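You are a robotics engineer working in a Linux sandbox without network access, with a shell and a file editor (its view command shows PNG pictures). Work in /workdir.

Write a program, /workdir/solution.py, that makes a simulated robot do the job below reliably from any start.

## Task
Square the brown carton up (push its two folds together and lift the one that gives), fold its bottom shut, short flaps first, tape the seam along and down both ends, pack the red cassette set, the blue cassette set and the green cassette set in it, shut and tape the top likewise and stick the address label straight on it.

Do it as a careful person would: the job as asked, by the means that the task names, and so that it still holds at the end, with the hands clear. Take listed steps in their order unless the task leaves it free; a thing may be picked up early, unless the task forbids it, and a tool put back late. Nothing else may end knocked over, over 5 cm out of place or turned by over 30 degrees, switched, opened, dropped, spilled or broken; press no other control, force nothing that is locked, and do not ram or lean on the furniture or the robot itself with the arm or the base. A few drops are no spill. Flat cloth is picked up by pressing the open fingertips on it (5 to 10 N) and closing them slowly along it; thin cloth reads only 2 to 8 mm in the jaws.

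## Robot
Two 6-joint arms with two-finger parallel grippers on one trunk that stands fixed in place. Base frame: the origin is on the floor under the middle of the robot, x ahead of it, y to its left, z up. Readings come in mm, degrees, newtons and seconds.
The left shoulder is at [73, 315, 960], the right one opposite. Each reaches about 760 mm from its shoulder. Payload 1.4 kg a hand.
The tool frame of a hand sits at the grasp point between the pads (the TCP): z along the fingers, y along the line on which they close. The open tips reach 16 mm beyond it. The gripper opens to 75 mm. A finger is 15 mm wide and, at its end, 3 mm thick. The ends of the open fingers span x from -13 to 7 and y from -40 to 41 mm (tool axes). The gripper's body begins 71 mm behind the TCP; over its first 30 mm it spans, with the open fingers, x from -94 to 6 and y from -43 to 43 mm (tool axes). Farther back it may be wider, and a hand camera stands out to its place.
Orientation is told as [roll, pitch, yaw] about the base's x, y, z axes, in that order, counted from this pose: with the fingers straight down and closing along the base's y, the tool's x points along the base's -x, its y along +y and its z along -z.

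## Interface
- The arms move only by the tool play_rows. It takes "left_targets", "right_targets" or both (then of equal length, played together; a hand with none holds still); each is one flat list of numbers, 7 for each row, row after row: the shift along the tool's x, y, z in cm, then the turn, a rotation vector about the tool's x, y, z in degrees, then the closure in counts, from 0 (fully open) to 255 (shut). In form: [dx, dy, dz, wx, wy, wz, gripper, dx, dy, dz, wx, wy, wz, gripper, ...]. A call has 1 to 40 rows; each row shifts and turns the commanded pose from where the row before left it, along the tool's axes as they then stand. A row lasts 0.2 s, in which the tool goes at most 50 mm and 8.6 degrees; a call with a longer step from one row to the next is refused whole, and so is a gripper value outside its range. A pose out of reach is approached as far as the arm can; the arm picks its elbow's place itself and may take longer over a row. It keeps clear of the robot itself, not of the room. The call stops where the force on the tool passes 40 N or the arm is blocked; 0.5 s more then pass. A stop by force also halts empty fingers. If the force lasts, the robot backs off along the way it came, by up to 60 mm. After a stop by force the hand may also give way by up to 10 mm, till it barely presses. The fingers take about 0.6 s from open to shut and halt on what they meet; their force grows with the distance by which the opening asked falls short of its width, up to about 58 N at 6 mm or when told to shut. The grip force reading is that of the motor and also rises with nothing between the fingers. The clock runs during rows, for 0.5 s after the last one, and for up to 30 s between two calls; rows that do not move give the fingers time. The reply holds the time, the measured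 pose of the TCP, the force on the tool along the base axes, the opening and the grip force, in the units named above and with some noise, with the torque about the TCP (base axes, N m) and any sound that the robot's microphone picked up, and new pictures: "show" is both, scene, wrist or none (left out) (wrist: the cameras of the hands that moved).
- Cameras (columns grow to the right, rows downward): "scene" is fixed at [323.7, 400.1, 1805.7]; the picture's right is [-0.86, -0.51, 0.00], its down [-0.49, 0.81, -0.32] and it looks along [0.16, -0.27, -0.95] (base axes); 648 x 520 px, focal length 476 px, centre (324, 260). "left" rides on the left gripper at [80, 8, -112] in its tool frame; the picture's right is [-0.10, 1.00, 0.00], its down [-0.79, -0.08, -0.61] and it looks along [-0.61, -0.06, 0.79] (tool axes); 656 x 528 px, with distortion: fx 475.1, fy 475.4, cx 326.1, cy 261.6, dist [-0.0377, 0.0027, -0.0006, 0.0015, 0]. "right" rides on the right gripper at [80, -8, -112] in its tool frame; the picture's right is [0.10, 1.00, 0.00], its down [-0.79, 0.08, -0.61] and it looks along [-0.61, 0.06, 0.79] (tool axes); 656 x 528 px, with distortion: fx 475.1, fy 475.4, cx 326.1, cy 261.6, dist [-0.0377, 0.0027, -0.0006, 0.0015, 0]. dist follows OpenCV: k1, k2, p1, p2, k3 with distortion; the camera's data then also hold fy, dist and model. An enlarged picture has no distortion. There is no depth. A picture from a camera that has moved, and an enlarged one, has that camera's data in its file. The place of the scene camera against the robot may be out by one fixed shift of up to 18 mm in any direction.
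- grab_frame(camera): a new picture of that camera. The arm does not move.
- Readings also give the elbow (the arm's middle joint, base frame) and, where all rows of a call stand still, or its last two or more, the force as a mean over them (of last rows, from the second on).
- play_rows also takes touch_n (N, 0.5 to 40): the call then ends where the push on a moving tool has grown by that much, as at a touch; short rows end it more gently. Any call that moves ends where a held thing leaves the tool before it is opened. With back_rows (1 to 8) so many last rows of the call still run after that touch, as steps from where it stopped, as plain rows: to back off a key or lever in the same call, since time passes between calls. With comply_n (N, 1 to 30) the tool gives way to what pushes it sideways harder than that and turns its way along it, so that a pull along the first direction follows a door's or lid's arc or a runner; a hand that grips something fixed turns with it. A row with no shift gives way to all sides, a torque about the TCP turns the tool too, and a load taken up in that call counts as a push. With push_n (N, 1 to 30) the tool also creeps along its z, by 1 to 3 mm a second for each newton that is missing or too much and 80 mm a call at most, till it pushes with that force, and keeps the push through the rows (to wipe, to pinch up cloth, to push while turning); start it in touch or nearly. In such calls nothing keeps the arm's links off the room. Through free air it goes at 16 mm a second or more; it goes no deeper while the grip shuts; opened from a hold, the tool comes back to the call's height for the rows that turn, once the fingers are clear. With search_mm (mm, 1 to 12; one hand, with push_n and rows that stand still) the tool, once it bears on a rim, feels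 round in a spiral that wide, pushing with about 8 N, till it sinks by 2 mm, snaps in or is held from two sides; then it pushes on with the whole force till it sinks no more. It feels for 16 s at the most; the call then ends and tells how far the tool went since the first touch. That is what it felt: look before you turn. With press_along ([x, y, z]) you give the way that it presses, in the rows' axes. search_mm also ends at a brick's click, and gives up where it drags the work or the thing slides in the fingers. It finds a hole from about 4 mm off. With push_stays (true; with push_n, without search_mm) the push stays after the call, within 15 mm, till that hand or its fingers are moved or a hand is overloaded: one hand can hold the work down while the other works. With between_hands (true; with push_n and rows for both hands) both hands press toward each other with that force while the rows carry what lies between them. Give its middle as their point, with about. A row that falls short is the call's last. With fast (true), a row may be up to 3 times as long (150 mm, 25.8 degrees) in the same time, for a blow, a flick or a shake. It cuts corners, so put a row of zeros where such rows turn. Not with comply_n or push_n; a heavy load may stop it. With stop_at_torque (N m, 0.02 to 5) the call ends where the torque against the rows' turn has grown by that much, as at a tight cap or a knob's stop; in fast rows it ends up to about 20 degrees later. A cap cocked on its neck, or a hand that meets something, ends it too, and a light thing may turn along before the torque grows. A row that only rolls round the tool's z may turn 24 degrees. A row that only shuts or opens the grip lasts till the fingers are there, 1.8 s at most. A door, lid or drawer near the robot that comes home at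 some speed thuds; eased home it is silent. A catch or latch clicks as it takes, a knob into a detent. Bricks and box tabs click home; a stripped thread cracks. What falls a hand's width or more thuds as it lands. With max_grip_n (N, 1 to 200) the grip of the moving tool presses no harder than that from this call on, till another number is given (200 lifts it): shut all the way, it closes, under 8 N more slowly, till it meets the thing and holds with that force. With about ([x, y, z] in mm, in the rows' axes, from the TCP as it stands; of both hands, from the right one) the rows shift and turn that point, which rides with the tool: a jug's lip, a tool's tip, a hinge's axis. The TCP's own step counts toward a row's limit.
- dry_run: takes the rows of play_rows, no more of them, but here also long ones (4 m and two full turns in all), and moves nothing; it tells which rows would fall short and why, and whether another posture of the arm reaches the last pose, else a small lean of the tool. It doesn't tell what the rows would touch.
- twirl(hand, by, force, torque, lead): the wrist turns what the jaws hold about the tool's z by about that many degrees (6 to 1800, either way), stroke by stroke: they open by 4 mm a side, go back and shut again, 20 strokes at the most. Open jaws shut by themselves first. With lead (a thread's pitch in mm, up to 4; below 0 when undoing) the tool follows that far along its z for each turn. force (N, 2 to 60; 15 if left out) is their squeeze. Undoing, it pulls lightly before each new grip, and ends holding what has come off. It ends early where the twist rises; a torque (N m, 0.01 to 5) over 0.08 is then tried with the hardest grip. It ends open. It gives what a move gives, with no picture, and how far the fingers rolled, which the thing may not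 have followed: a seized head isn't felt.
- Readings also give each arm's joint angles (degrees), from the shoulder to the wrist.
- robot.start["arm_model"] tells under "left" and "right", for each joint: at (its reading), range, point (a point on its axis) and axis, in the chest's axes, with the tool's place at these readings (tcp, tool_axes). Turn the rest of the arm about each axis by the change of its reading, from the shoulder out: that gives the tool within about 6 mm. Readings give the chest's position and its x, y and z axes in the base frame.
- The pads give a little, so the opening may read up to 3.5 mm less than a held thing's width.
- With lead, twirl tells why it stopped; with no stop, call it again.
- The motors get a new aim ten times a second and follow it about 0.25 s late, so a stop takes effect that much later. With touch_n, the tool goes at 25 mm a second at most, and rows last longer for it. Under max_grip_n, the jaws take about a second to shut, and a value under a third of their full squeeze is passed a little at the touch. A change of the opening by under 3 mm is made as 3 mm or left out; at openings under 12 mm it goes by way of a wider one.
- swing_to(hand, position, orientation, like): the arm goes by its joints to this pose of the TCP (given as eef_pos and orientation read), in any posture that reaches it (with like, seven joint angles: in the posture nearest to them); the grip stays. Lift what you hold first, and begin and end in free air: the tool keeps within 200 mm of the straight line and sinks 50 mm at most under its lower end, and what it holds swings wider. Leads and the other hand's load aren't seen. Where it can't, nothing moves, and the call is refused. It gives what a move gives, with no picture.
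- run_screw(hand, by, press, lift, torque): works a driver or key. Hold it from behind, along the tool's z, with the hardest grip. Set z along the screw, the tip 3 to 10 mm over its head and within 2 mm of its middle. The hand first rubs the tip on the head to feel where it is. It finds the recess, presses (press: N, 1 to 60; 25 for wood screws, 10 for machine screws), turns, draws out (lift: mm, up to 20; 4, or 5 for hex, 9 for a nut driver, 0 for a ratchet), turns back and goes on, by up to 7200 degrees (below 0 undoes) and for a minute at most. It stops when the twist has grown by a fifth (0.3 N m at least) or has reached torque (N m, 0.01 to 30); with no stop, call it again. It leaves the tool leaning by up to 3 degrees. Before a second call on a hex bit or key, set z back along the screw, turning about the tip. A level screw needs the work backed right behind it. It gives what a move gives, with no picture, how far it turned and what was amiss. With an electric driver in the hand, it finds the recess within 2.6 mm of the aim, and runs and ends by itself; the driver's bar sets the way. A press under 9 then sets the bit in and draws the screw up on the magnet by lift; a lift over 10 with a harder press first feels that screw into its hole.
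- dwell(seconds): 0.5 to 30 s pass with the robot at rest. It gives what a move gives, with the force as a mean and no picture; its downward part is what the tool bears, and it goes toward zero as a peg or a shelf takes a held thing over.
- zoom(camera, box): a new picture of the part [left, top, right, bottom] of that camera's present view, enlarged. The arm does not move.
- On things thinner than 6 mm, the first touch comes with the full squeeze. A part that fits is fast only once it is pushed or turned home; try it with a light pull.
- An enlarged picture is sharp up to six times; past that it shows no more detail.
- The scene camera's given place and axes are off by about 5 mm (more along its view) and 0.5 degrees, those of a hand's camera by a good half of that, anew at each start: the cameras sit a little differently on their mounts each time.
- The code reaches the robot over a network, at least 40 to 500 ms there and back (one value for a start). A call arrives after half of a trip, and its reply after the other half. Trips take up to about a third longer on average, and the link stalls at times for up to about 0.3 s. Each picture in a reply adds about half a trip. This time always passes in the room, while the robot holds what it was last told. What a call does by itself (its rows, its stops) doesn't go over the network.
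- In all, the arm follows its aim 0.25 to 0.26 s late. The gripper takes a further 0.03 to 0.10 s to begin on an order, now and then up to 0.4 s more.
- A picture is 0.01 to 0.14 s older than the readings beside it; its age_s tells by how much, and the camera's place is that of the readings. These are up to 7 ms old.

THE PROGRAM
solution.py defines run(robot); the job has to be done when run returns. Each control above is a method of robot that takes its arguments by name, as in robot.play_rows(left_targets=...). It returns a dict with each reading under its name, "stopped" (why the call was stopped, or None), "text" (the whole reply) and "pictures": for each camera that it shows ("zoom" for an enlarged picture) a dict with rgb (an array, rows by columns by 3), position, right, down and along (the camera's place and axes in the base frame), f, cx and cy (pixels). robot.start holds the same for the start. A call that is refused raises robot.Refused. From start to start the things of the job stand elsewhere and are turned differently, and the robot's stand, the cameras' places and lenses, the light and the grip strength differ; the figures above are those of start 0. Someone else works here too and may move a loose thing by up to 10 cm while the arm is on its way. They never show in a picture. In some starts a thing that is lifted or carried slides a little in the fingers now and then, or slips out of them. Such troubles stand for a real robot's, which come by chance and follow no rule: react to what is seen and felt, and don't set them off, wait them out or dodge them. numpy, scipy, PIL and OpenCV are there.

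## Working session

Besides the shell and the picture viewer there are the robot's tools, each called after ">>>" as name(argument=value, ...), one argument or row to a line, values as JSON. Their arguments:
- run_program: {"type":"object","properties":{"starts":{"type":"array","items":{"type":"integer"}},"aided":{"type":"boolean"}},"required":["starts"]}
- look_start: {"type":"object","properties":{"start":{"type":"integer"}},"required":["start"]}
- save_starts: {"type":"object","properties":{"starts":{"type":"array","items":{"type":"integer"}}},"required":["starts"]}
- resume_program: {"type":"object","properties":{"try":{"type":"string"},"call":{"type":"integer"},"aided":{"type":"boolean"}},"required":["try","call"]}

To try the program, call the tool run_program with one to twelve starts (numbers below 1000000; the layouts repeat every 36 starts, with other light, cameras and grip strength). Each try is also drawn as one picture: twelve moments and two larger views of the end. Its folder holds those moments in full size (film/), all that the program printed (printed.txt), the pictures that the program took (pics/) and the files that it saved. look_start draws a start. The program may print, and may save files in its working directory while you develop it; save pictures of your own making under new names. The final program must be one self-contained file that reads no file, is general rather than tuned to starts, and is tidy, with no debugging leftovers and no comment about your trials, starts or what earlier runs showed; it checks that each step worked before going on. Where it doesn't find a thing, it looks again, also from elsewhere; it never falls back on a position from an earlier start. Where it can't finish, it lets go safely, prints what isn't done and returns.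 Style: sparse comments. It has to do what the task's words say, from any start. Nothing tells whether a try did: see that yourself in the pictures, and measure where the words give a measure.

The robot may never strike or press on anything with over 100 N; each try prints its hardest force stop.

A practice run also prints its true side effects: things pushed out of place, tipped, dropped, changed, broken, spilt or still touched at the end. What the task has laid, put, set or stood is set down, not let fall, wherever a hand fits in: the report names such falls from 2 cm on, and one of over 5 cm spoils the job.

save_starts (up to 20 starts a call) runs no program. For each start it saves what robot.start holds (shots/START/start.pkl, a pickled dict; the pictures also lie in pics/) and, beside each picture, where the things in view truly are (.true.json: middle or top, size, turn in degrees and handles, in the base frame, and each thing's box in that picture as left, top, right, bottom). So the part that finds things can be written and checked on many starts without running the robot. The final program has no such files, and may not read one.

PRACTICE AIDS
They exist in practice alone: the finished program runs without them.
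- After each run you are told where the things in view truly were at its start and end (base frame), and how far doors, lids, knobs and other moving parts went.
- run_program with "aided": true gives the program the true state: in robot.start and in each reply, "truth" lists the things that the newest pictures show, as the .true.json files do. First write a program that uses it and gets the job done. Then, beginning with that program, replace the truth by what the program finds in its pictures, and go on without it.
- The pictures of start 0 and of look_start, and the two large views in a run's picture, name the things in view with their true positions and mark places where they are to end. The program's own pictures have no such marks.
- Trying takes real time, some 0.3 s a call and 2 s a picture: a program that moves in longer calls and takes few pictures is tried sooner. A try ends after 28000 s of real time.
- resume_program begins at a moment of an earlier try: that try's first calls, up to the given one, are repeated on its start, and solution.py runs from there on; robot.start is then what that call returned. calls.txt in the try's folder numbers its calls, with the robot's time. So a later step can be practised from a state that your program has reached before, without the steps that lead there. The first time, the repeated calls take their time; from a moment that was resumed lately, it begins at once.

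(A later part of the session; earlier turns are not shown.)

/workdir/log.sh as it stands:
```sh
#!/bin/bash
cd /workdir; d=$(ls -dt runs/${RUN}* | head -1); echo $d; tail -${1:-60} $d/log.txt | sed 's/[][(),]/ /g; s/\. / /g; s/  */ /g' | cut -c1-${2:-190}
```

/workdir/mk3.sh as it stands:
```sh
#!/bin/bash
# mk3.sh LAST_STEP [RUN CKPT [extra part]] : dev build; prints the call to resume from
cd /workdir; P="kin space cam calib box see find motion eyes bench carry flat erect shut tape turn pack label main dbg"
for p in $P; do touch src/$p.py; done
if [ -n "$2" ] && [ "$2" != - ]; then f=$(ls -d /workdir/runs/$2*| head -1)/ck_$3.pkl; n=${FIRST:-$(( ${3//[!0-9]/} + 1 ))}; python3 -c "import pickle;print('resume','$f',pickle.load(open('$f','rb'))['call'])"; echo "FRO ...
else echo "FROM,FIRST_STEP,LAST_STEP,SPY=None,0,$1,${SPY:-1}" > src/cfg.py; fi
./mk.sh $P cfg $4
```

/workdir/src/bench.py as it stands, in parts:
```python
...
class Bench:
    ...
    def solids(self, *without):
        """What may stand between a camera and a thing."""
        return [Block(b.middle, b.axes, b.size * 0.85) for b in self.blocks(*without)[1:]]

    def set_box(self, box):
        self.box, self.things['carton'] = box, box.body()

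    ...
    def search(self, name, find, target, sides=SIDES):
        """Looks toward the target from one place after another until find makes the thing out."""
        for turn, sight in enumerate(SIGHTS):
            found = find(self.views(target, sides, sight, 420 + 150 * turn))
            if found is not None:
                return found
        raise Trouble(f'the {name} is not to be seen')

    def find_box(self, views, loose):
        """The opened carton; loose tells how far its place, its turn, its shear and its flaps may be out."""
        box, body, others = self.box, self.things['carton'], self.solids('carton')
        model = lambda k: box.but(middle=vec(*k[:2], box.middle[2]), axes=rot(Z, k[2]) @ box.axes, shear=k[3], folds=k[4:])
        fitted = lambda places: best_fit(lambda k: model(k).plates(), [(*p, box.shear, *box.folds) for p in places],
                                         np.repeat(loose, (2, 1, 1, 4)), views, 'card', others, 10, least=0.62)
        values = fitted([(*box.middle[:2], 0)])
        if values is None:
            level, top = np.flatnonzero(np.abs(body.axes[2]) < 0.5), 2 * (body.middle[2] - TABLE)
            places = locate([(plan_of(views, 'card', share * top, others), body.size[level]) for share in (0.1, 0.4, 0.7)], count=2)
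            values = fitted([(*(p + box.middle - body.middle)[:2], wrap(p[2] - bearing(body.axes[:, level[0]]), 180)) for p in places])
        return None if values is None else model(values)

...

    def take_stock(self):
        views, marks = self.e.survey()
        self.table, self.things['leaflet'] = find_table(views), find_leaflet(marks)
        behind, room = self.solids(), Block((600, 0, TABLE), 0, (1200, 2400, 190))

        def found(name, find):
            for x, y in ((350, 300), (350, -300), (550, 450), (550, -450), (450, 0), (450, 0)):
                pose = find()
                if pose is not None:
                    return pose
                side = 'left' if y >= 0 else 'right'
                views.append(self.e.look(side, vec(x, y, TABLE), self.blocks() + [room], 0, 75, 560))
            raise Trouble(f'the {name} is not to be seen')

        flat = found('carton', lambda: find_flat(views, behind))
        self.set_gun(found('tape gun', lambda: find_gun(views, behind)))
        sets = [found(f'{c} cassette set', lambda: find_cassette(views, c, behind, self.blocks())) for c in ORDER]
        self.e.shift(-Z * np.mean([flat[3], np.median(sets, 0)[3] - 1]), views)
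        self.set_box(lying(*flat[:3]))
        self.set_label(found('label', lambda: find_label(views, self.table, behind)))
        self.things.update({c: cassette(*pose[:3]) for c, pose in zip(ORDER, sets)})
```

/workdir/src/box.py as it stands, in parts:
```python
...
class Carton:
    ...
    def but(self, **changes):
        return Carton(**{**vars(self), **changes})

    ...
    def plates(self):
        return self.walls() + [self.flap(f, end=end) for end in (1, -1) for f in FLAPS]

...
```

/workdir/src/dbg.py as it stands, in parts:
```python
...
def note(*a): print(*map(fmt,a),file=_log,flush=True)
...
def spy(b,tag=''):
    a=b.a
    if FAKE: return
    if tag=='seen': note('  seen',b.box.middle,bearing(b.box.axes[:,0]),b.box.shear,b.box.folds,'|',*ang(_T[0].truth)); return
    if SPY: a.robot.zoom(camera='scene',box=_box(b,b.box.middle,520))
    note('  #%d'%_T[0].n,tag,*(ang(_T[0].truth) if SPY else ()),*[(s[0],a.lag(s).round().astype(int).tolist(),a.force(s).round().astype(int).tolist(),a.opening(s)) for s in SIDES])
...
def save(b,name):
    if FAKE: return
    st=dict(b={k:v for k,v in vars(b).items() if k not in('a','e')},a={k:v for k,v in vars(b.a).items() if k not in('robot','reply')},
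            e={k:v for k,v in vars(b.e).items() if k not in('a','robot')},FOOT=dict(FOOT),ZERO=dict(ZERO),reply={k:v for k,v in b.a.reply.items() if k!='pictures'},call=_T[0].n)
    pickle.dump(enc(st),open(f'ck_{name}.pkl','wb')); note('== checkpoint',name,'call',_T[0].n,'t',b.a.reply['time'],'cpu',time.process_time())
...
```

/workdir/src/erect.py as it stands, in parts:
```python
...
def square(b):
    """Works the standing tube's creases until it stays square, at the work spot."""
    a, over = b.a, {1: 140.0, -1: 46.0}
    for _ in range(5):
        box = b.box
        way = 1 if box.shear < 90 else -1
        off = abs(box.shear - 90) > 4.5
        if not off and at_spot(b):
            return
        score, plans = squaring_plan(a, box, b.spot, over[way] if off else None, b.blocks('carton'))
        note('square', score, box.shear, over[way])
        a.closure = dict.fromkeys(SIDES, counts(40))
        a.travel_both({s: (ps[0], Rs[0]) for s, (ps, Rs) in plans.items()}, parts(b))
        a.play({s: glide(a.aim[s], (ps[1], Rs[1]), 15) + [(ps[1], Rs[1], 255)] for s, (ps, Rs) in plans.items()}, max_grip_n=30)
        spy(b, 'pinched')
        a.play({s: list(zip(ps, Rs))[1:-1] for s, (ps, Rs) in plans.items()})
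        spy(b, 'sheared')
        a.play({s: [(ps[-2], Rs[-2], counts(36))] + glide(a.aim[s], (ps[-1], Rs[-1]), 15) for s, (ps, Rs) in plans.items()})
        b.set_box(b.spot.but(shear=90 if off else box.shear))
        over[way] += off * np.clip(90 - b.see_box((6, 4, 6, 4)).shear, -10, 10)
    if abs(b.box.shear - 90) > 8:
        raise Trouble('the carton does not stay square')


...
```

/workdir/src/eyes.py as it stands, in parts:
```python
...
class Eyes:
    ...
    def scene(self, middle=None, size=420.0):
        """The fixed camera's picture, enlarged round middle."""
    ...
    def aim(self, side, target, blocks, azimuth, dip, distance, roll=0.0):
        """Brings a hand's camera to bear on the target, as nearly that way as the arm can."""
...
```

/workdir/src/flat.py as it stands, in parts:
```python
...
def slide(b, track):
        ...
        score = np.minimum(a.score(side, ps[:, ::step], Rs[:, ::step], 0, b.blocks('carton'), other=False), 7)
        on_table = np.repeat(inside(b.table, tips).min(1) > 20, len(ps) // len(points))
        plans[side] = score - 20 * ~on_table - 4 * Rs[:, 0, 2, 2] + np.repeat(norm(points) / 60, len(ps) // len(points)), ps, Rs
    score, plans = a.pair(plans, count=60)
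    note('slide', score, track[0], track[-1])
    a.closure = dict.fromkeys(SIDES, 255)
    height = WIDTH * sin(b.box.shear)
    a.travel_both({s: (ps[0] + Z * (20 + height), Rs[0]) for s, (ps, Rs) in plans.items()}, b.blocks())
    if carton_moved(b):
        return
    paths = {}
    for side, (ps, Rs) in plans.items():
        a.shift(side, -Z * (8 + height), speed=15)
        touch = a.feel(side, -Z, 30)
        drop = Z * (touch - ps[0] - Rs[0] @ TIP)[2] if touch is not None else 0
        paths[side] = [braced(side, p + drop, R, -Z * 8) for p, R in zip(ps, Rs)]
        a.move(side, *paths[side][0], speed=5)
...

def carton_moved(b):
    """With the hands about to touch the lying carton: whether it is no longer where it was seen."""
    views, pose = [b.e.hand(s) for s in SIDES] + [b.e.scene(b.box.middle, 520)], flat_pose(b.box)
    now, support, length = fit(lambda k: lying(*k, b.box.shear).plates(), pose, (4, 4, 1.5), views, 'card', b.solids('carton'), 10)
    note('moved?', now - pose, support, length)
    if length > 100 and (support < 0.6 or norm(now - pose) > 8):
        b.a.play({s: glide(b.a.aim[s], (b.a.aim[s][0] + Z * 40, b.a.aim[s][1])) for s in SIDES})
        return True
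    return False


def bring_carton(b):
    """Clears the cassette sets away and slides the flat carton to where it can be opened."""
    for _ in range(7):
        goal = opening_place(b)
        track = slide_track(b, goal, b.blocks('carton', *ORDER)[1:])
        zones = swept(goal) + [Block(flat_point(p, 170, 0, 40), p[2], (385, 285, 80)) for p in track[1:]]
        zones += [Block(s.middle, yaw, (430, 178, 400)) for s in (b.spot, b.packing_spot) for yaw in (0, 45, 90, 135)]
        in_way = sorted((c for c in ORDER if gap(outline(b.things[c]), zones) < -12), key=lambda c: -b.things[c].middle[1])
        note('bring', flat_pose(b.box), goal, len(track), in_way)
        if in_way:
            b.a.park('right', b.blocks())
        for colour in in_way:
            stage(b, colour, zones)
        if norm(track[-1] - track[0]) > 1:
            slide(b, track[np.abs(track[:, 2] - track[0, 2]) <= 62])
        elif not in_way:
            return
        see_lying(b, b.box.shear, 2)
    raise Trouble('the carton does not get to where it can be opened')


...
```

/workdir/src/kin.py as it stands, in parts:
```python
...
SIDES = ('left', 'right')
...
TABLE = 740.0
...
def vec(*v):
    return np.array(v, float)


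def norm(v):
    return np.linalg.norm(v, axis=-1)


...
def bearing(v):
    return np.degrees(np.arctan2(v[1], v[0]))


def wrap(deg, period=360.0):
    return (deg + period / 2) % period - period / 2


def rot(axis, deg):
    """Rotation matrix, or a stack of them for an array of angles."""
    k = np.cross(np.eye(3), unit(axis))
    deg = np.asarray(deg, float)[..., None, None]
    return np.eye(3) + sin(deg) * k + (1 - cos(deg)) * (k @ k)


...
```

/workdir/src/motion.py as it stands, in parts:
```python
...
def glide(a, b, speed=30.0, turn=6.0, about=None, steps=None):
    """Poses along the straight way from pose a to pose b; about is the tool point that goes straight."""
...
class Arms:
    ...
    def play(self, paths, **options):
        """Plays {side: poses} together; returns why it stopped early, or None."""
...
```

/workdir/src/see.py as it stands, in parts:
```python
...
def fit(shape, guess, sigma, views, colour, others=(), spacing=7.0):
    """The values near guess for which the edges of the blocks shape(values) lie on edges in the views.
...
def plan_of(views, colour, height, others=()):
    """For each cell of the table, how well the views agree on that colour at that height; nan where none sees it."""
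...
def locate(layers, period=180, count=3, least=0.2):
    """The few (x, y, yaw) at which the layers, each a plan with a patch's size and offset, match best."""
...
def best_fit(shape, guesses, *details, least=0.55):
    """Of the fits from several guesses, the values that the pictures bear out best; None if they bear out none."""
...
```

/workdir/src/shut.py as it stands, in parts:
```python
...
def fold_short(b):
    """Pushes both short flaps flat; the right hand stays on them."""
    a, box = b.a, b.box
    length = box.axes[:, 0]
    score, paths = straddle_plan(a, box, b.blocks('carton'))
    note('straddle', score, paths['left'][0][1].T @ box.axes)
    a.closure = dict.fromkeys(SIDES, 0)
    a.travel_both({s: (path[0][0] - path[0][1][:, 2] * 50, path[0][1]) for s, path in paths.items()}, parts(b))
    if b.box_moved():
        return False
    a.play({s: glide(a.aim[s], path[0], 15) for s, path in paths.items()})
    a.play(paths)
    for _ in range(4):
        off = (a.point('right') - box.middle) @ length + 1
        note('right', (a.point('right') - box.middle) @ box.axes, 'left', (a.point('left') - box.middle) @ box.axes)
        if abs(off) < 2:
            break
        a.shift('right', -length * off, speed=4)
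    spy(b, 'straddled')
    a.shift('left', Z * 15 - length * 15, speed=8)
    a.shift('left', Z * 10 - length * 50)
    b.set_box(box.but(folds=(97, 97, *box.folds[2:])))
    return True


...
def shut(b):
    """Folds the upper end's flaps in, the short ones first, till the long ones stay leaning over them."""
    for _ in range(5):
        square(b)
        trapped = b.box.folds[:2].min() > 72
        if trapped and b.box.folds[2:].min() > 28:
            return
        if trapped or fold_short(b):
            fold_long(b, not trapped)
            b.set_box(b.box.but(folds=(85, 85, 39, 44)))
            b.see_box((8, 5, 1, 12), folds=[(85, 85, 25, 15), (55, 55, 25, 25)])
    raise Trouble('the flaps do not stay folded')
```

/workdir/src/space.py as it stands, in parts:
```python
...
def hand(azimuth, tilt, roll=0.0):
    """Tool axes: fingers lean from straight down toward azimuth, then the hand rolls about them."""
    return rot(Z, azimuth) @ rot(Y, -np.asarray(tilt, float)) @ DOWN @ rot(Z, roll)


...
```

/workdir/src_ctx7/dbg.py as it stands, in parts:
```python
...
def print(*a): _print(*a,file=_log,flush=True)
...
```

```bash
cd /workdir && cat src/x8.py src/x9.py; ls runs | tail -14; cat runs/056*/log.txt | cut -c1-220 | head -60; cat show.py
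```

```text
def run(robot):
    a,e=dev(robot); flat=lying(487,71,-88).body(FLAP,FLAP); B=OB+[flat,TABLE_TOP]
    u=heading(-71); v=np.cross(Z,u); c=vec(305,-424,815); feeder=Block(c+v*30-Z*38,-71,(120,110,74)); O=[b for b in B if b is not OB[3]]
    a.park('left',B); a.grip('left',75)
    peek(a,e,'right',c-v*45,B,azs=(-71,-50,-90,-30),els=(35,50,65),ds=(200,260))
    a.park('right',B)
    R=rot(u,-60)@frame(v*cos(-15)+u*sin(-15),Z); up=R[:,1]*np.sign(R[2,1])
    far=c-v*36+Z*2.5
    at=lambda w:far-up*w/2-R@TIP
    a.closure['right']=int(255*(1-32/75))
    print(a.score('right',np.array([[at(32)+Z*40,at(32),at(0)]]),np.array([[R]*3]),32,O,[feeder]))
    a.travel('right',at(32)+Z*45,R,B); a.level('right')
    peek(a,e,'left',c-v*45,B,azs=(-71,-80,-90),els=(15,25,35),ds=(230,300,380))
    a.move('right',at(32),speed=8); keep(e.hand('left')); keep(e.hand('right')); rep(a,'right'); print(lab(a))
    for w in(20,10,0):
        a.play({'right':[(at(w),R,int(255*(1-w/75)))]*2},max_grip_n=25); keep(e.hand('left')); rep(a,'right'); print(lab(a),heard(a))
    keep(e.hand('right'))
    for d in(Z*10,Z*15,Z*20+v*5,Z*25+v*20,Z*30+v*30,Z*40):
        a.shift('right',d,speed=6); keep(e.hand('left')); rep(a,'right'); print(lab(a),heard(a))
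    keep(e.hand('right')); keep(e.scene(c+Z*70,300))
def run(robot):
    a,e=dev(robot); restore(a); flat=lying(487,71,-88).body(FLAP,FLAP); B=OB+[flat,TABLE_TOP]
    p,R=a.pose('right'); u=heading(-74); L=rot(u,-66)@np.column_stack([u,np.cross(Z,u),Z]); c=vec(340,-424,919)
    Lh=R.T@L; ch=R.T@(c-p); print(Lh,ch); end=ch+Lh[:,1]*57
    top=752.5; u=heading(0); v=Y; tip=vec(487,-3,top)
    def at(theta,back,h):
        G=rot(u,-theta)@np.column_stack([u,v,Z])@Lh.T; return tip-v*back+Z*h-G@(end-Lh[:,1]*93),G
    a.park('left',B)
    for th in(30,35,40,45,50):
        P=[at(th,93*cos(th),93*sin(th)+15),at(th,90,7)]
        print(th,a.score('right',np.array([[x[0] for x in P]]),np.array([[x[1] for x in P]]),10,[b for b in B if b is not flat],[flat]))
    th=40
    a.load['right']=np.array([[*(ch+Lh@vec(x,y,0)),10] for x in(-30,30) for y in(0,48)])
    a.travel('right',*at(th,93*cos(th),93*sin(th)+30),B); a.level('right'); a.load['right']=None
    peek(a,e,'left',tip-v*50+Z*20,B,azs=(0,-20,-40,180,160,200),els=(20,30,40),ds=(230,300))
    def s(tag): keep(e.hand('left')); rep(a,'right',tag); print(lab(a),heard(a))
    for t in(40,30,20,12,5):
        a.move('right',*at(th,93*cos(t)-(40-t)*.08,93*sin(t)),speed=4); s(t)
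    a.grip('right',10); s('open')
    for k in range(3):
        a.shift('right',-v*10+Z*2,speed=3); s('back')
    a.shift('right',-v*30+Z*30,speed=8); s('away'); keep(e.scene(tip-v*50,300))
057_start4
057_start6
057_start7
057_start8
058_start13
059_start13
060_start13
061_start13
062_start13
063_start13
064_start13
065_start13
066_start13
067_start13
[[-1.  -0.3 -0.1]
 [-0.  -0.1  1. ]
 [-0.3  1.   0.1]] [-19.   -6.6  48.5]
30 [-3.3]
35 [1.7]
40 [3.8]
45 [4.1]
50 [2.8]
peek (0, 20, 230, 0) 15.0
40 r t 73.0 p [481.3 -85.6 827.7] e [-1.   0.7  4.5] re [0.2 0.2 0.2] F [-0.4  0.4 -0.6] T [0.04, -0.22, -0.02] op 0.3 
[([478.0, -56.0, 792.0], -1.0, 44, [76.0, 114.0, 0.0])] 
30 r t 75.6 p [480.3 -92.8 816.1] e [-1.9  2.   6.1] re [ 0.2  0.7 -0. ] F [-3.5  0.3  0.2] T [0.04, -0.17, 0.01] op 0.3 
[([476.0, -56.0, 786.0], -1.0, 37, [76.0, 114.0, 0.0])] 
20 r t 78.3 p [481.3 -98.1 801. ] e [-1.   2.7  5.7] re [ 0.4  0.6 -0. ] F [-3.4  0.8 -0.1] T [0.1, -0.17, 0.02] op 0.3 
[([476.0, -58.0, 779.0], -1.0, 26, [76.0, 114.0, 0.0])] 
12 r t 81.0 p [ 482.1 -101.2  788.7] e [-0.2  2.6  6. ] re [ 0.5  0.5 -0. ] F [-3.4  0.7  0.4] T [0.03, -0.18, -0.03] op 0.3 
[([476.0, -59.0, 773.0], -1.0, 19, [76.0, 114.0, 0.0])] 
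5 r t 83.4 p [ 481.4 -102.   778.4] e [-0.9  2.9  6.9] re [ 0.5  0.8 -0. ] F [-0.   0.6  0.4] T [-0.02, -0.22, -0.06] op 0.3 
[([474.0, -59.0, 767.0], -1.0, 11, [76.0, 114.0, 0.0])] 
open r t 85.7 p [ 480.9 -102.8  774.5] e [-1.4  2.1  2.9] re [ 0.6  0.8 -0.1] F [ 2.1  0.6 -1.4] T [0.03, -0.18, -0.01] op 10.1 
[([479.0, -60.0, 761.0], 1.0, 0, [76.0, 114.0, 0.0])] 
back r t 88.3 p [ 484.4 -111.7  774.3] e [2.1 3.2 0.8] re [ 0.5 -0.7 -0.1] F [ 1.2  0.8 -1.3] T [0.06, -0.26, 0.02] op 10.1 
[([479.0, -60.0, 760.0], 1.0, 0, [76.0, 114.0, 0.0])] 
back r t 91.0 p [ 493.9 -121.2  774. ] e [11.6  3.7 -1.5] re [ 0.8 -3.9 -0.1] F [-4.1  1.4  0.1] T [0.05, -0.39, -0.02] op 10.1 
[([479.0, -61.0, 758.0], 1.0, 0, [76.0, 114.0, 0.0])] 
back r t 93.8 p [ 496.5 -130.3  772.8] e [14.2  4.6 -4.7] re [ 0.9 -5.2 -0. ] F [-3.8  1.4 -0.3] T [0.06, -0.46, 0.0] op 10.1 
[([479.0, -62.0, 753.0], 1.0, 0, [76.0, 114.0, 0.0])] 
STOP 95.0 t of reach, approached as far as the arm can: row 2 (row 2: joint 4 at its end (1 is at the shoulder); short by 8.0 mm and 0.0 degrees) right joints allow a turn about the tool's z of: [140.0, -100.0] chest pos
away r t 96.1 p [ 491.3 -135.9  778.5] e [0.  0.  0.1] re [ 0. -0.  0.] F [ 0.6  1.1 -1.4] T [0.01, -0.36, -0.03] op 10.1 
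[([479.0, -62.0, 753.0], 1.0, 0, [76.0, 114.0, 0.0])] 
from tools import *
# show.py COLS W suffix:index ... : brightened montage of pictures of the newest run (index from the end)
d=sorted(glob.glob('runs/*'))[-1] if not os.environ.get('RUN') else glob.glob('runs/'+os.environ['RUN']+'*')[0]; ims=[]
for k in sys.argv[3:]:
    kind,_,idx=k.partition(':'); fs=sorted(glob.glob(f'{d}/pics/*_{kind}.png'),key=lambda f:int(os.path.basename(f).split('_')[0]))
    fs=[fs[-int(i)] for i in idx.split(',')] if idx and idx[0]!='l' else fs[-int(idx[1:] or 99):]
    for f in fs:
        im=(255*(np.array(Image.open(f).convert('RGB'))/255.)**.7).astype(np.uint8); cv2.putText(im,os.path.basename(f)[:-4],(4,22),0,.8,(255,255,0),2); ims.append(im)
grid(ims,int(sys.argv[1]),int(sys.argv[2]))
```

```bash
cd /workdir && python3 - <<'EOF'
import re
s=open('src/bench.py').read()
i=s.index('    def find_box'); j=s.index('    def take_stock')
s=s[:i]+'''    def find_box(self, views, loose, folds):
        """The opened carton; loose tells how far its place, its turn, its shear and its flaps may be out."""
        box, body, others = self.box, self.things['carton'], self.solids('carton')
        model = lambda k: box.but(middle=vec(*k[:2], box.middle[2]), axes=rot(Z, k[2]) @ box.axes, shear=k[3], folds=k[4:])
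        fitted = lambda places: best_fit(lambda k: model(k).plates(), [(*p, box.shear, *f) for p in places for f in (box.folds, *folds)],
                                         np.repeat(loose, (2, 1, 1, 4)), views, 'card', others, 10, least=0.62)
        values = fitted([(*box.middle[:2], 0)])
        if values is None:
            level, top = np.flatnonzero(np.abs(body.axes[2]) < 0.5), 2 * (body.middle[2] - TABLE)
            places = locate([(plan_of(views, 'card', share * top, others), body.size[level]) for share in (0.1, 0.4, 0.7)], count=2)
            values = fitted([(*(p + box.middle - body.middle)[:2], wrap(p[2] - bearing(body.axes[:, level[0]]), 180)) for p in places])
        return None if values is None else model(values)

    def see_box(self, loose=(6, 3, 0.5, 3), folds=(), sides=SIDES):
        """Finds the carton again; its flaps may also stand at any of those folds."""
        self.set_box(self.search('carton', lambda views: self.find_box(views, loose, folds), self.box.middle, sides))
        spy(self, 'seen')
        return self.box

    def box_moved(self, sides=SIDES):
        """With hands about to touch the carton: whether it is no longer where it was seen. If so, they back off."""
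        a, box = self.a, self.box
        views = [self.e.hand(s) for s in sides] + [self.e.scene(box.middle, 520)]
        model = lambda k: box.but(middle=box.middle + vec(*k[:2], 0), axes=rot(Z, k[2]) @ box.axes).plates()
        off, support, length = fit(model, (0, 0, 0), (4, 4, 1.5), views, 'card', self.solids('carton'), 10)
        note('moved?', off, support * 100, length)
        moved = length > 100 and (support < 0.55 or norm(off) > 8)
        if moved:
            a.play({s: glide(a.aim[s], (a.aim[s][0] + Z * 40, a.aim[s][1])) for s in sides})
        return moved

'''+s[j:]
open('src/bench.py','w').write(s)
s=open('src/flat.py').read()
i=s.index('def carton_moved'); j=s.index('def bring_carton')
s=s[:i]+s[j:]
s=s.replace('carton_moved(b)','b.box_moved()')
open('src/flat.py','w').write(s)
s=open('src/shut.py').read()
s=s.replace('''            b.set_box(b.box.but(folds=(85, 85, 39, 44)))
            b.see_box((8, 5, 1, 12), folds=[(85, 85, 25, 15), (55, 55, 25, 25)])
''','''            b.set_box(b.box.but(folds=(85, 85, 39, 44)))
        b.see_box((8, 5, 1, 12), [(85, 85, 25, 15), (55, 55, 25, 25)])
''').replace('''        square(b)
        trapped = b.box.folds[:2].min() > 72
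        if trapped and b.box.folds[2:].min() > 28:
            return
''','''        trapped = b.box.folds[:2].min() > 72
        if trapped and b.box.folds[2:].min() > 28:
            return
        if not trapped:
            square(b)
''')
open('src/shut.py','w').write(s)
s=open('src/erect.py').read()
s=s.replace('''        a.play({s: glide(a.aim[s], (ps[1], Rs[1]), 15) + [(ps[1], Rs[1], 255)] for s, (ps, Rs) in plans.items()}, max_grip_n=30)
''','''        if b.box_moved():
            b.see_box((12, 6, 3, 4))
            continue
        a.play({s: glide(a.aim[s], (ps[1], Rs[1]), 15) + [(ps[1], Rs[1], 255)] for s, (ps, Rs) in plans.items()}, max_grip_n=30)
''')
open('src/erect.py','w').write(s)
EOF
./mk3.sh 7 063 5 && OMP_NUM_THREADS=1 timeout 500 python3 fake.py 13 | tail -30 | cut -c1-200
```

```text
resume /workdir/runs/063_start13/ck_5.pkl 273
     left moved [  5.  -11.6  -0.5] right off [ 2.6 19.9  5.9] F [0.31 0.83 0.86] [-0.69 -0.47 -0.54]
     left moved [ 1.6  1.3 12.5] right off [ 1.3  7.6 -1.4] F [0.31 0.83 0.86] [-0.69 -0.47 -0.54]
     left moved [ 0.4  5.2 12.7] right off [ 0.3 -2.6 -6.3] F [0.31 0.83 0.86] [-0.69 -0.47 -0.54]
     left moved [-0.9  9.1 13. ] right off [ -0.5 -12.  -10. ] F [0.31 0.83 0.86] [-0.69 -0.47 -0.54]
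>> 7 tape the bottom
gun [ 524.  -459.   -99.7] [ 524.  -459.   -99.7]
hold 15.0 [[-0.82  0.   -0.57] [ 0.    1.   -0.  ] [ 0.57 -0.   -0.82]]
tips [-48.9   4.4  28. ]
      slip [0. 0. 0.] miss [0. 0. 0.] ()
      slip [0. 0. 0.] miss [0. 0. 0.] ()
      slip [0. 0. 0.] miss [0. 0. 0.] ()
      slip [0. 0. 0.] miss [0. 0. 0.] ()
      slip [0. 0. 0.] miss [0. 0. 0.] ()
      slip [0. 0. 0.] miss [0. 0. 0.] ()
      slip [0. 0. 0.] miss [0. 0. 0.] ()
      slip [0. 0. 0.] miss [0. 0. 0.] ()
press 9.5 [-25.1  65.9  62.3] [[ 0.38 -0.66  0.64] [-0.87 -0.5  -0.  ] [ 0.32 -0.56 -0.77]]
      slip [0. 0. 0.] miss [0. 0. 0.] ()
      slip [0. 0. 0.] miss [0. 0. 0.] ()
      slip [0. 0. 0.] miss [0. 0. 0.] ()
      slip [0. 0. 0.] miss [0. 0. 0.] ()
      slip [0. 0. 0.] miss [0. 0. 0.] ()
      slip [0. 0. 0.] miss [0. 0. 0.] ()
      slip [0. 0. 0.] miss [0. 0. 0.] ()
      slip [0. 0. 0.] miss [0. 0. 0.] ()
      slip [0. 0. 0.] miss [0. 0. 0.] ()
      slip [0. 0. 0.] miss [0. 0. 0.] ()
strip True

13 ok 4s cpu 538s sim 0 !!
```

>>> resume_program(
  try="063_start13",
  call=273,
  aided=true,
)

```text
start 13: the program ran to its end; ended at 655 s after 178 calls; force stops 0; side effects: none; picture: runs/068_start13/film.png
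truly, at the start (base frame, mm): brown carton middle [487.0, 71.0, 742.0], turned -88.0 degrees; cassette set middle [334.0, 405.0, 776.0], turned -81.0 degrees; brown carton inside top [444.0, 70.0, 813.0], turned -88.0 degrees; cassette set middle [346.0, 212.0, 776.0], turned 174.0 degrees; cassette set middle [508.0, 344.0, 776.0], turned -116.0 degrees; address label middle [305.0, -424.0, 815.0], turned -71.0 degrees; brown carton back bottom flap middle [408.0, -72.0, 751.0], turned to 0.0 degrees (shut 90.0, open 0.0); brown carton front bottom flap middle [403.0, 68.0, 742.0], turned to 0.0 degrees (shut 90.0, open 0.0); brown carton left bottom flap middle [406.0, 98.0, 748.0], turned to 0.0 degrees (shut 90.0, open 0.0); brown carton back wall middle [492.0, -68.0, 751.0], turned to 178.0 degrees (shut 90.0, open 0.0); brown carton left wall middle [485.0, 102.0, 748.0], turned to 2.0 degrees (shut 90.0, open 0.0); brown carton back top flap middle [576.0, -65.0, 751.0], turned to 0.0 degrees (shut 90.0, open 0.0); brown carton front top flap middle [570.0, 75.0, 742.0], turned to 0.0 degrees (shut 90.0, open 0.0); brown carton left top flap middle [565.0, 105.0, 748.0], turned to 0.0 degrees (shut 90.0, open 0.0); label feeder middle [330.0, -416.0, 777.0], turned -71.0 degrees
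truly, at the end (base frame, mm): brown carton middle [435.0, -109.0, 859.0], turned -41.0 degrees; cassette set middle [334.0, 405.0, 776.0], turned -81.0 degrees; brown carton inside top [482.0, -55.0, 901.0], turned -41.0 degrees; cassette set middle [352.0, 530.0, 776.0], turned -180.0 degrees; cassette set middle [479.0, 456.0, 776.0], turned -90.0 degrees; address label middle [305.0, -424.0, 815.0], turned -71.0 degrees; brown carton left bottom flap middle [433.0, -12.0, 903.0], turned to 90.0 degrees (shut 90.0, open 0.0); brown carton left wall middle [406.0, 12.0, 859.0], turned to 89.4 degrees (shut 90.0, open 0.0); brown carton front bottom flap middle [459.0, -82.0, 907.0], turned to 90.3 degrees (shut 90.0, open 0.0); brown carton back bottom flap middle [507.0, -29.0, 907.0], turned to 90.3 degrees (shut 90.0, open 0.0); brown carton left top flap middle [406.0, 12.0, 779.0], turned to -0.1 degrees (shut 90.0, open 0.0); brown carton right bottom flap middle [533.0, -99.0, 903.0], turned to 90.0 degrees (shut 90.0, open 0.0); brown carton back wall middle [531.0, -2.0, 859.0], turned to 90.6 degrees (shut 90.0, open 0.0); brown carton front top flap middle [436.0, -108.0, 775.0], turned to 1.2 degrees (shut 90.0, open 0.0); brown carton right wall middle [560.0, -123.0, 859.0], turned to 89.4 degrees (shut 90.0, open 0.0); brown carton back top flap middle [530.0, -3.0, 775.0], turned to 1.5 degrees (shut 90.0, open 0.0)
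truly, parts that move: brown carton back bottom flap turns from 90 (shut) to 0 (open) degrees: 0 at the start, -3 to 90.3 on the way, 90.3 at the end; brown carton front bottom flap turns from 90 (shut) to 0 (open) degrees: 0 at the start, 0 to 90.4 on the way, 90.3 at the end; brown carton left bottom flap turns from 90 (shut) to 0 (open) degrees: 0 at the start, 0 to 103.6 on the way, 90 at the end; brown carton back wall turns from 90 (shut) to 0 (open) degrees: 178 at the start, 89.3 to 178 on the way, 90.6 at the end; brown carton left wall turns from 90 (shut) to 0 (open) degrees: 2 at the start, 2 to 90.7 on the way, 89.4 at the end; brown carton back top flap turns from 90 (shut) to 0 (open) degrees: 0 at the start, -1.2 to 7.3 on the way, 1.5 at the end; brown carton front top flap turns from 90 (shut) to 0 (open) degrees: 0 at the start, -5.9 to 1.5 on the way, 1.2 at the end; brown carton left top flap turns from 90 (shut) to 0 (open) degrees: 0 at the start, -0.1 to 0 on the way, -0.1 at the end
```

```bash
cd /workdir && RUN=068 ./log.sh 90 200
```

```text
runs/068_start13
right 6.7 -20.9 42.6 left -58.6 -1.6 43.8 
right -0.6 -22.1 39.8 left -59.1 -1.5 43.3 
 #284 straddled W 87.2 Bb:-1 Lb:104 Rb:103 Ft:1 471 -50 859 -40.0 90 l -10 9 -16 1 0 4 74.9 r -8 3 -1 -1 -1 2 74.9 
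first 2.8 -85.5 74.8 97.9 -0.34 -0.05 -0.94 -0 1 -0.06 0.94 -0.02 -0.34 
 #295 first W 87.3 Bb:64 Lb:87 Rb:89 Ft:1 471 -51.5 859 -40.0 90 l -2 -1 -9 0 0 1 2.8 r 1 1 2 0 0 -1 74.9 
second 15.0 0 -0.87 -0.5 -1 -0 0 -0 0.5 -0.87 
 #298 second 21 W 87.8 Bb:65 Fb:21 Lb:87 Rb:89 Bt:2 Ft:1 475 -48.5 861 -40.0 91 l -6 -14 -9 4 3 1 2.8 r 15 15 9 -5 -5 2 0.0 
 left moved 0.1 -0.17 0.17 right off 0.35 0.54 -0.88 F -0.7 -6.9 1.9 1.2 5 1.2 
 #300 second 49 W 88.5 Bb:45 Fb:48 Lb:88 Rb:88 Bt:4 Ft:1 476 -47 859 -40.0 90 l -7 -10 -9 3 2 0 2.8 r 8 9 3 -4 -5 4 0.0 
 left moved -0.3 10.4 12.2 right off 0.6 -2.6 -1.2 F 0.7 -6.5 3.9 0.9 3.5 0.3 
 #302 second 68 W 88.5 Bb:45 Fb:69 Lb:89 Rb:88 Bt:4 476.5 -47 859 -40.0 90 l -5 -7 -8 1 2 2 2.8 r 1 3 -3 -1 -2 7 0.0 
 left moved -0.6 11.1 11.7 right off 0.4 -3.9 -0.5 F 1.1 -2.2 6.6 -0.4 2.5 1.5 
 #304 second 86 W 88.5 Bb:45 Fb:90 Lb:90 Rb:90 Bt:4 477 -47 859 -40.0 90 l -4 -3 -7 1 3 1 2.8 r -4 -2 -8 -4 -4 10 0.0 
 left moved -0.7 11.7 11.7 right off 0.3 -5.4 0.3 F 0.1 -5.5 9.8 -1 3.3 0.6 
 #306 second W 88.5 Bb:45 Fb:90 Lb:90 Rb:90 Bt:4 477 -47 859 -40.0 90 l -4 -3 -7 2 2 2 2.8 r -4 -2 -8 -3 -4 10 0.0 
 seen 464.7 -55.4 859 -41.4 88.1 54 55.2 38.5 50.8 | W 88.6 Bb:38 Fb:50 Lb:88 Rb:87 Bt:1 474 -51 859 -41.0 90 
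straddle -5.0 -0.59 0 -0.81 -0 1 0 0.81 -0 -0.59 
moved? -0.76 1.01 0.4 56.5 1700
right 0.7 -22.2 53.1 left -46.7 6.4 58.4 
 #328 straddled W 89.3 Bb:79 Fb:90 Lb:90 Rb:90 Bt:4 Ft:-2 481 -54 859 -41.0 90 l -25 12 -31 3 1 9 74.9 r -3 -1 -15 -2 -5 24 74.5 
first 2.8 -85.7 45.8 80.9 -0.34 0.58 -0.74 0 0.78 0.62 0.94 0.21 -0.27 
 #339 first W 89.0 Bb:62 Fb:52 Lb:88 Rb:88 Bt:2 480.5 -56 859 -41.0 90 l -2 0 -11 0 0 2 2.8 r -1 0 0 -1 -1 -1 74.9 
second 15.0 0 -0.87 -0.5 -1 0 0 -0 0.5 -0.87 
 #342 second 22 W 89.2 Bb:61 Fb:52 Lb:87 Rb:88 Ft:1 477.5 -63 859 -43.0 90 l -4 -4 -11 0 1 4 2.8 r 1 2 1 -2 -2 -1 0.0 
 left moved 3.6 -7.3 -0.4 right off 2 19.2 7.7 F -0.3 -2.2 -1.1 -0.5 1 3.7 
 #344 second 50 W 89.6 Bb:46 Fb:56 Lb:88 Rb:87 Ft:1 477 -63 859 -43.0 90 l -6 -2 -12 0 -2 2 2.8 r 0 0 -2 -1 0 2 0.0 
 left moved 3.4 1.6 8.7 right off 0.8 9.5 3.1 F -0.6 -0.2 1.7 2 -1.5 2.3 
 #346 second 69 W 89.6 Bb:46 Fb:74 Lb:89 Rb:88 Ft:1 476.5 -63 859 -43.0 90 l -4 1 -11 0 -1 4 2.8 r -4 -2 -4 -1 0 2 0.0 
 left moved 2.7 2.7 8.7 right off 0.6 3.5 0.6 F -0.9 -0.8 1.8 0.7 -0.5 4.2 
 #348 second 86 W 89.5 Bb:46 Fb:90 Lb:90 Rb:90 Ft:1 477.5 -63 859 -43.0 90 l -3 5 -11 0 0 1 2.8 r -9 -7 -8 1 0 8 0.0 
 left moved 3 3.5 9.1 right off 0.3 1.1 1.1 F 0.6 0.5 8.4 0.48 -0.24 0.9 
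 #350 second W 89.5 Bb:46 Fb:90 Lb:90 Rb:90 Ft:1 477.5 -63 859 -43.0 90 l -3 5 -11 0 0 1 2.8 r -9 -7 -8 1 0 9 0.0 
 seen 471.8 -64.6 859 -42.3 89.3 84.1 85.9 38 51.4 | W 89.4 Bb:44 Fb:52 Lb:87 Rb:86 481 -60.5 859 -42.0 90 
== checkpoint 6 call 362 t 524.2 cpu 5.7
>> 7 tape the bottom
gun 524 -459 -99.7 526.5 -459.3 -98.9 
hold 15.0 -0.82 -0 -0.57 -0 1 -0 0.57 -0 -0.82 
 #377 held W 89.4 Bb:89 Fb:90 Lb:90 Rb:90 479.5 -62 859 -42.0 90 l -19 11 -23 -4 4 22 47.6 r 0 1 -1 0 0 -4 22.0 
tips -25.5 4.9 52.5 
seam -0.5 -5.5 0.7
roller -13.0 0.5
 #381 130 -60 80 0 0 roller 131 11 -58 true 130 -2 -57 dtilt -0.0 Bb:89 Fb:90 Lb:90 Rb:90 479.5 -62 859 -42.0 F -0 0 -4 -4 2 21 22.0
 slip 0 -13 0 miss -0.6 1.8 -2.4 
 #383 116 -60 80 -5 0 roller 111 10 -62 true 114 -3 -61 dtilt 0.3 Bb:89 Fb:90 Lb:90 Rb:90 479.5 -62 859 -42.0 F 6 1 -4 -7 0 21 22.0
 slip 0 -13 0 miss 4.8 2.8 1.7 
 #385 116 -60 80 -5 0 roller 111 10 -61 true 114 -3 -61 dtilt 0.4 Bb:89 Fb:90 Lb:90 Rb:90 479.5 -62 859 -42.0 F 6 1 -4 -6 1 21 22.0
 slip 4.8 -13 0 miss 0.2 3 1.4 
 call 386 heard: rip rip
 #387 116 -4 80 -5 1.3 roller 112 14 -4 true 113 1 -4 dtilt 0.8 Bb:89 Fb:90 Lb:90 Rb:90 479.5 -62 859 -42.0 F 3 -0 -6 -5 2 20 22.0
 slip 4.8 -13 0 miss -0.41 -0.72 0.39 rip rip 
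 #389 98 19 75 0 0 roller 90 11 17 true 89 -1 16 dtilt 0.3 Bb:89 Fb:90 Lb:90 Rb:90 479.5 -62 859 -42.0 F 1 2 -3 -4 2 20 22.0
 slip 4.8 -13 0 miss 3.5 2.2 1.9 
 call 390 heard: rip
 #391 98 12 75 0 -6 roller 90 9 10 true 88 -1 12 dtilt 0.6 Bb:90 Fb:90 Lb:90 Rb:90 479 -63 859 -42.0 F 1 1 3 -4 2 21 22.0
 slip 4.8 -13 0 miss 3.4 3.9 2 rip 
 #393 98 12 75 0 -6 roller 91 10 10 true 88 -1 12 dtilt 0.3 Bb:90 Fb:90 Lb:90 Rb:90 479 -63 859 -42.0 F 1 -0 4 -5 3 21 22.0
 slip 4.8 -13 2 miss 2.4 3 0.2 
 call 394 heard: rip
 #395 72 12 72 -1.5 -6 roller 61 13 10 true 61 4 13 dtilt 1.0 Bb:90 Fb:90 Lb:90 Rb:90 Bt:-1 478.5 -63 859 -42.0 F 1 0 5 -5 2 20 22.0
 slip 4.8 -13 2 miss 6.5 -0.1 0.2 rip 
press 9.5 -25.1 65.9 62.3 0.38 -0.66 0.64 -0.87 -0.5 -0 0.32 -0.56 -0.77 
 #401 pressed W 89.4 Bb:90 Fb:90 Lb:90 Rb:90 479.5 -62 859 -42.0 90 l 3 17 -34 1 2 16 0.0 r -14 -3 -31 1 0 4 22.0 
 call 402 heard: rip rip rip rip rip
 #403 -70 12 38 -1.5 -6 roller -74 15 14 true -76 5 12 dtilt 1.1 Bb:90 Fb:90 Lb:90 Rb:90 479.5 -62 859 -42.0 F 2 -2 3 -2 -0 16 22.0
 slip 4.8 -13 2 miss -0.5 -2.2 -4.1 rip rip rip rip rip 
 call 404 heard: rip
 #405 -100.5 12 35 -1.5 -6 roller -124 17 -4 true -128 6 -9 dtilt 0.7 Bb:90 Fb:90 Lb:90 Rb:90 479.5 -62 859 -42.0 F 1 -2 -5 -3 1 15 22.0
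 slip 4.8 -13 -2.1 miss 18.5 -3.5 18 rip 
 #407 -126 -17 32 0 0 roller -133 14 -14 true -136 3 -20 dtilt 0.1 Bb:90 Fb:90 Lb:90 Rb:90 479.5 -62 859 -42.0 F 0 -1 -3 -2 0 17 22.0
 slip 4.8 -13 -2.1 miss 2.1 -0.6 -0.9 
 #409 -116 -17 32 5 0 roller -109 3 -10 true -116 -8 -17 dtilt 0.2 Bb:90 Fb:90 Lb:90 Rb:90 479.5 -62 859 -42.0 F -4 1 -4 -1 -0 16 22.0
 slip 4.8 -13 -2.1 miss -12 10.5 -4.5 
 call 410 heard: rip
 #411 -116 -17 32 5 0 roller -107 10 -15 true -115 0 -20 dtilt 0.8 Bb:90 Fb:90 Lb:90 Rb:90 480.5 -62 859 -42.0 F -7 1 -4 -1 1 14 22.0
 slip -7.2 -13 -2.1 miss -2.1 3.5 -0.3 rip 
 #413 -116 -58 30 5 -1.3 roller -107 8 -60 true -115 -2 -66 dtilt 0.9 Bb:90 Fb:90 Lb:90 Rb:90 480.5 -62 859 -42.0 F -3 0 -3 -2 1 16 22.0
 slip -7.2 -13 -2.1 miss -1.4 4.5 4.5 
 #415 -120 -60 30 0 0 roller -114 13 -58 true -118 3 -65 dtilt 1.0 Bb:90 Fb:90 Lb:90 Rb:90 480.5 -62.5 859 -42.0 F 0 -1 -4 -3 -0 16 22.0
 slip -7.2 -13 -2.1 miss 0.85 0.13 0.54 
 #417 -120 -60 50 0 0 roller -112 12 -55 true -118 3 -61 dtilt 0.9 Bb:90 Fb:90 Lb:90 Rb:90 480.5 -62.5 859 -42.0 F 1 -1 -5 -2 0 16 22.0
 slip -7.2 -13 -2.1 miss -1.3 0.6 -2.7 
 #419 -140 -30 50 0 0 roller -133 15 -26 true -137 5 -31 dtilt 0.7 Bb:90 Fb:90 Lb:90 Rb:90 480.5 -62.5 859 -42.0 F 1 -1 -6 -2 1 15 22.0
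 slip -7.2 -13 -2.1 miss 0.1 -1.6 -1.8 
 call 420 heard: snap
 #421 -140 70 55 0 0 roller -131 14 75 true -139 3 72 dtilt 0.7 Bb:90 Fb:90 Lb:90 Rb:90 480.5 -62.5 859 -42.0 F 1 -0 -6 -2 0 16 22.0
 slip -7.2 -13 -2.1 miss -1.7 -0.9 -3 snap 
strip True
STOP 618.8 stopped in row 1 right hand : the held thing left the tool; the commanded pose is now the measured one
 seen 474.5 -59.8 859 -41.6 88.6 90.3 87.7 87.9 81.4 | W 89.4 Bb:90 Fb:90 Lb:90 Rb:90 Bt:2 Ft:1 483 -55.5 859 -41.0 90 
== checkpoint 7 call 451 t 655.1 cpu 14.6
```

```bash
cd /workdir && ls runs/068_start13 runs/068_start13/film; tail -32 runs/068_start13/calls.txt | cut -c1-150; RUN=068 python3 show.py 3 560 zoom:1,2,3 left:1 right:1 zoom:4
```

```text
runs/068_start13:
calls.txt
ck_6.pkl
ck_7.pkl
film
film.png
log.txt
pics
printed.txt
solution.py
views.pkl

runs/068_start13/film:
00_396s.png
01_418s.png
02_441s.png
03_466s.png
04_495s.png
05_522s.png
06_522s.png
07_549s.png
08_580s.png
09_614s.png
10_650s.png
11_655s.png
420 607.0 s play_rows
421 607.1 s zoom
422 608.9 s play_rows
423 609.9 s play_rows
424 613.5 s play_rows
425 618.3 s play_rows
426 618.8 s play_rows
427 619.8 s play_rows
428 621.0 s play_rows
429 622.2 s play_rows
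430 623.4 s play_rows
431 626.2 s play_rows
432 629.1 s play_rows
433 630.2 s dwell
434 630.3 s grab_frame
435 631.5 s dwell
436 631.6 s grab_frame
437 631.8 s zoom
438 639.8 s play_rows
439 641.0 s play_rows
440 642.1 s dwell
441 642.2 s grab_frame
442 643.4 s dwell
443 643.5 s grab_frame
444 643.6 s zoom
445 650.4 s play_rows
446 652.6 s play_rows
447 653.8 s dwell
448 653.9 s grab_frame
449 655.1 s dwell
450 655.2 s grab_frame
451 655.3 s zoom
```

View /tmp/m.png

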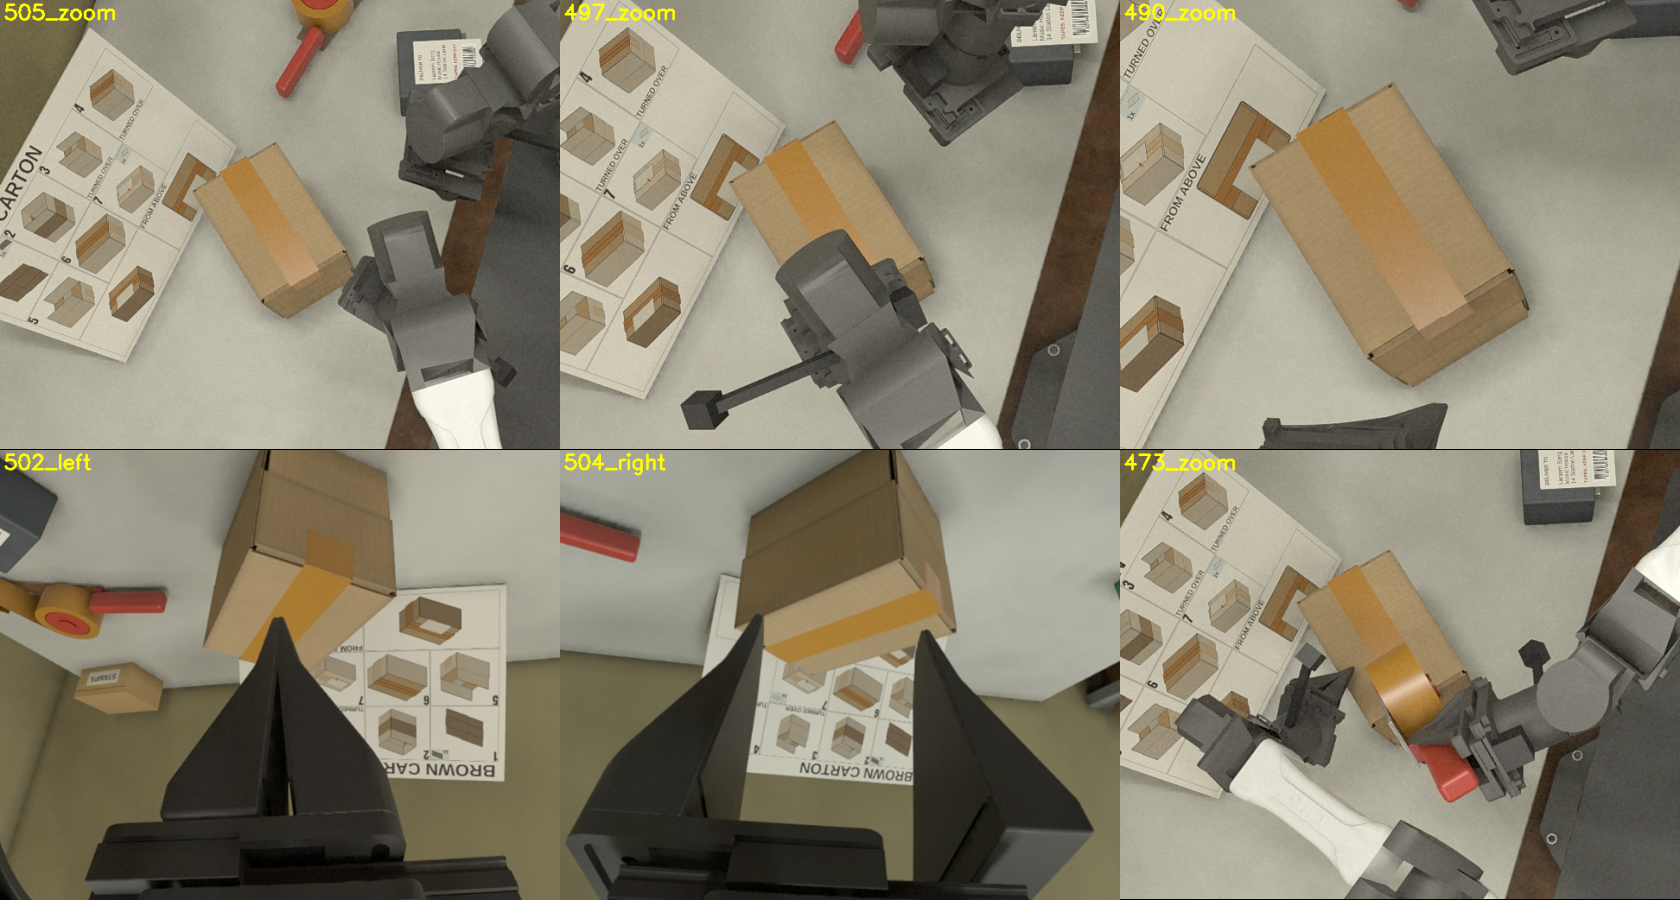

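```bash
cd /workdir && python3 - <<'EOF'
from PIL import Image
import numpy as np,glob
a=Image.open('runs/068_start13/pics/505_zoom.png').convert('RGB'); print(a.size)
b=Image.open('runs/068_start13/pics/490_zoom.png').convert('RGB')
c=Image.open('runs/068_start13/film/10_650s.png').convert('RGB'); print(c.size)
d=Image.open('runs/068_start13/film/09_614s.png').convert('RGB')
W=Image.new('RGB',(1500,600))
W.paste(a.crop((30,130,290,400)).resize((580,600),Image.LANCZOS),(0,0))
W.paste(c.resize((900,int(900*c.size[1]/c.size[0]))),(590,0))
W.save('/tmp/m.png')
EOF
cat runs/068_start13/printed.txt | tail -5
```

```text
(648, 520)
(640, 400)
```

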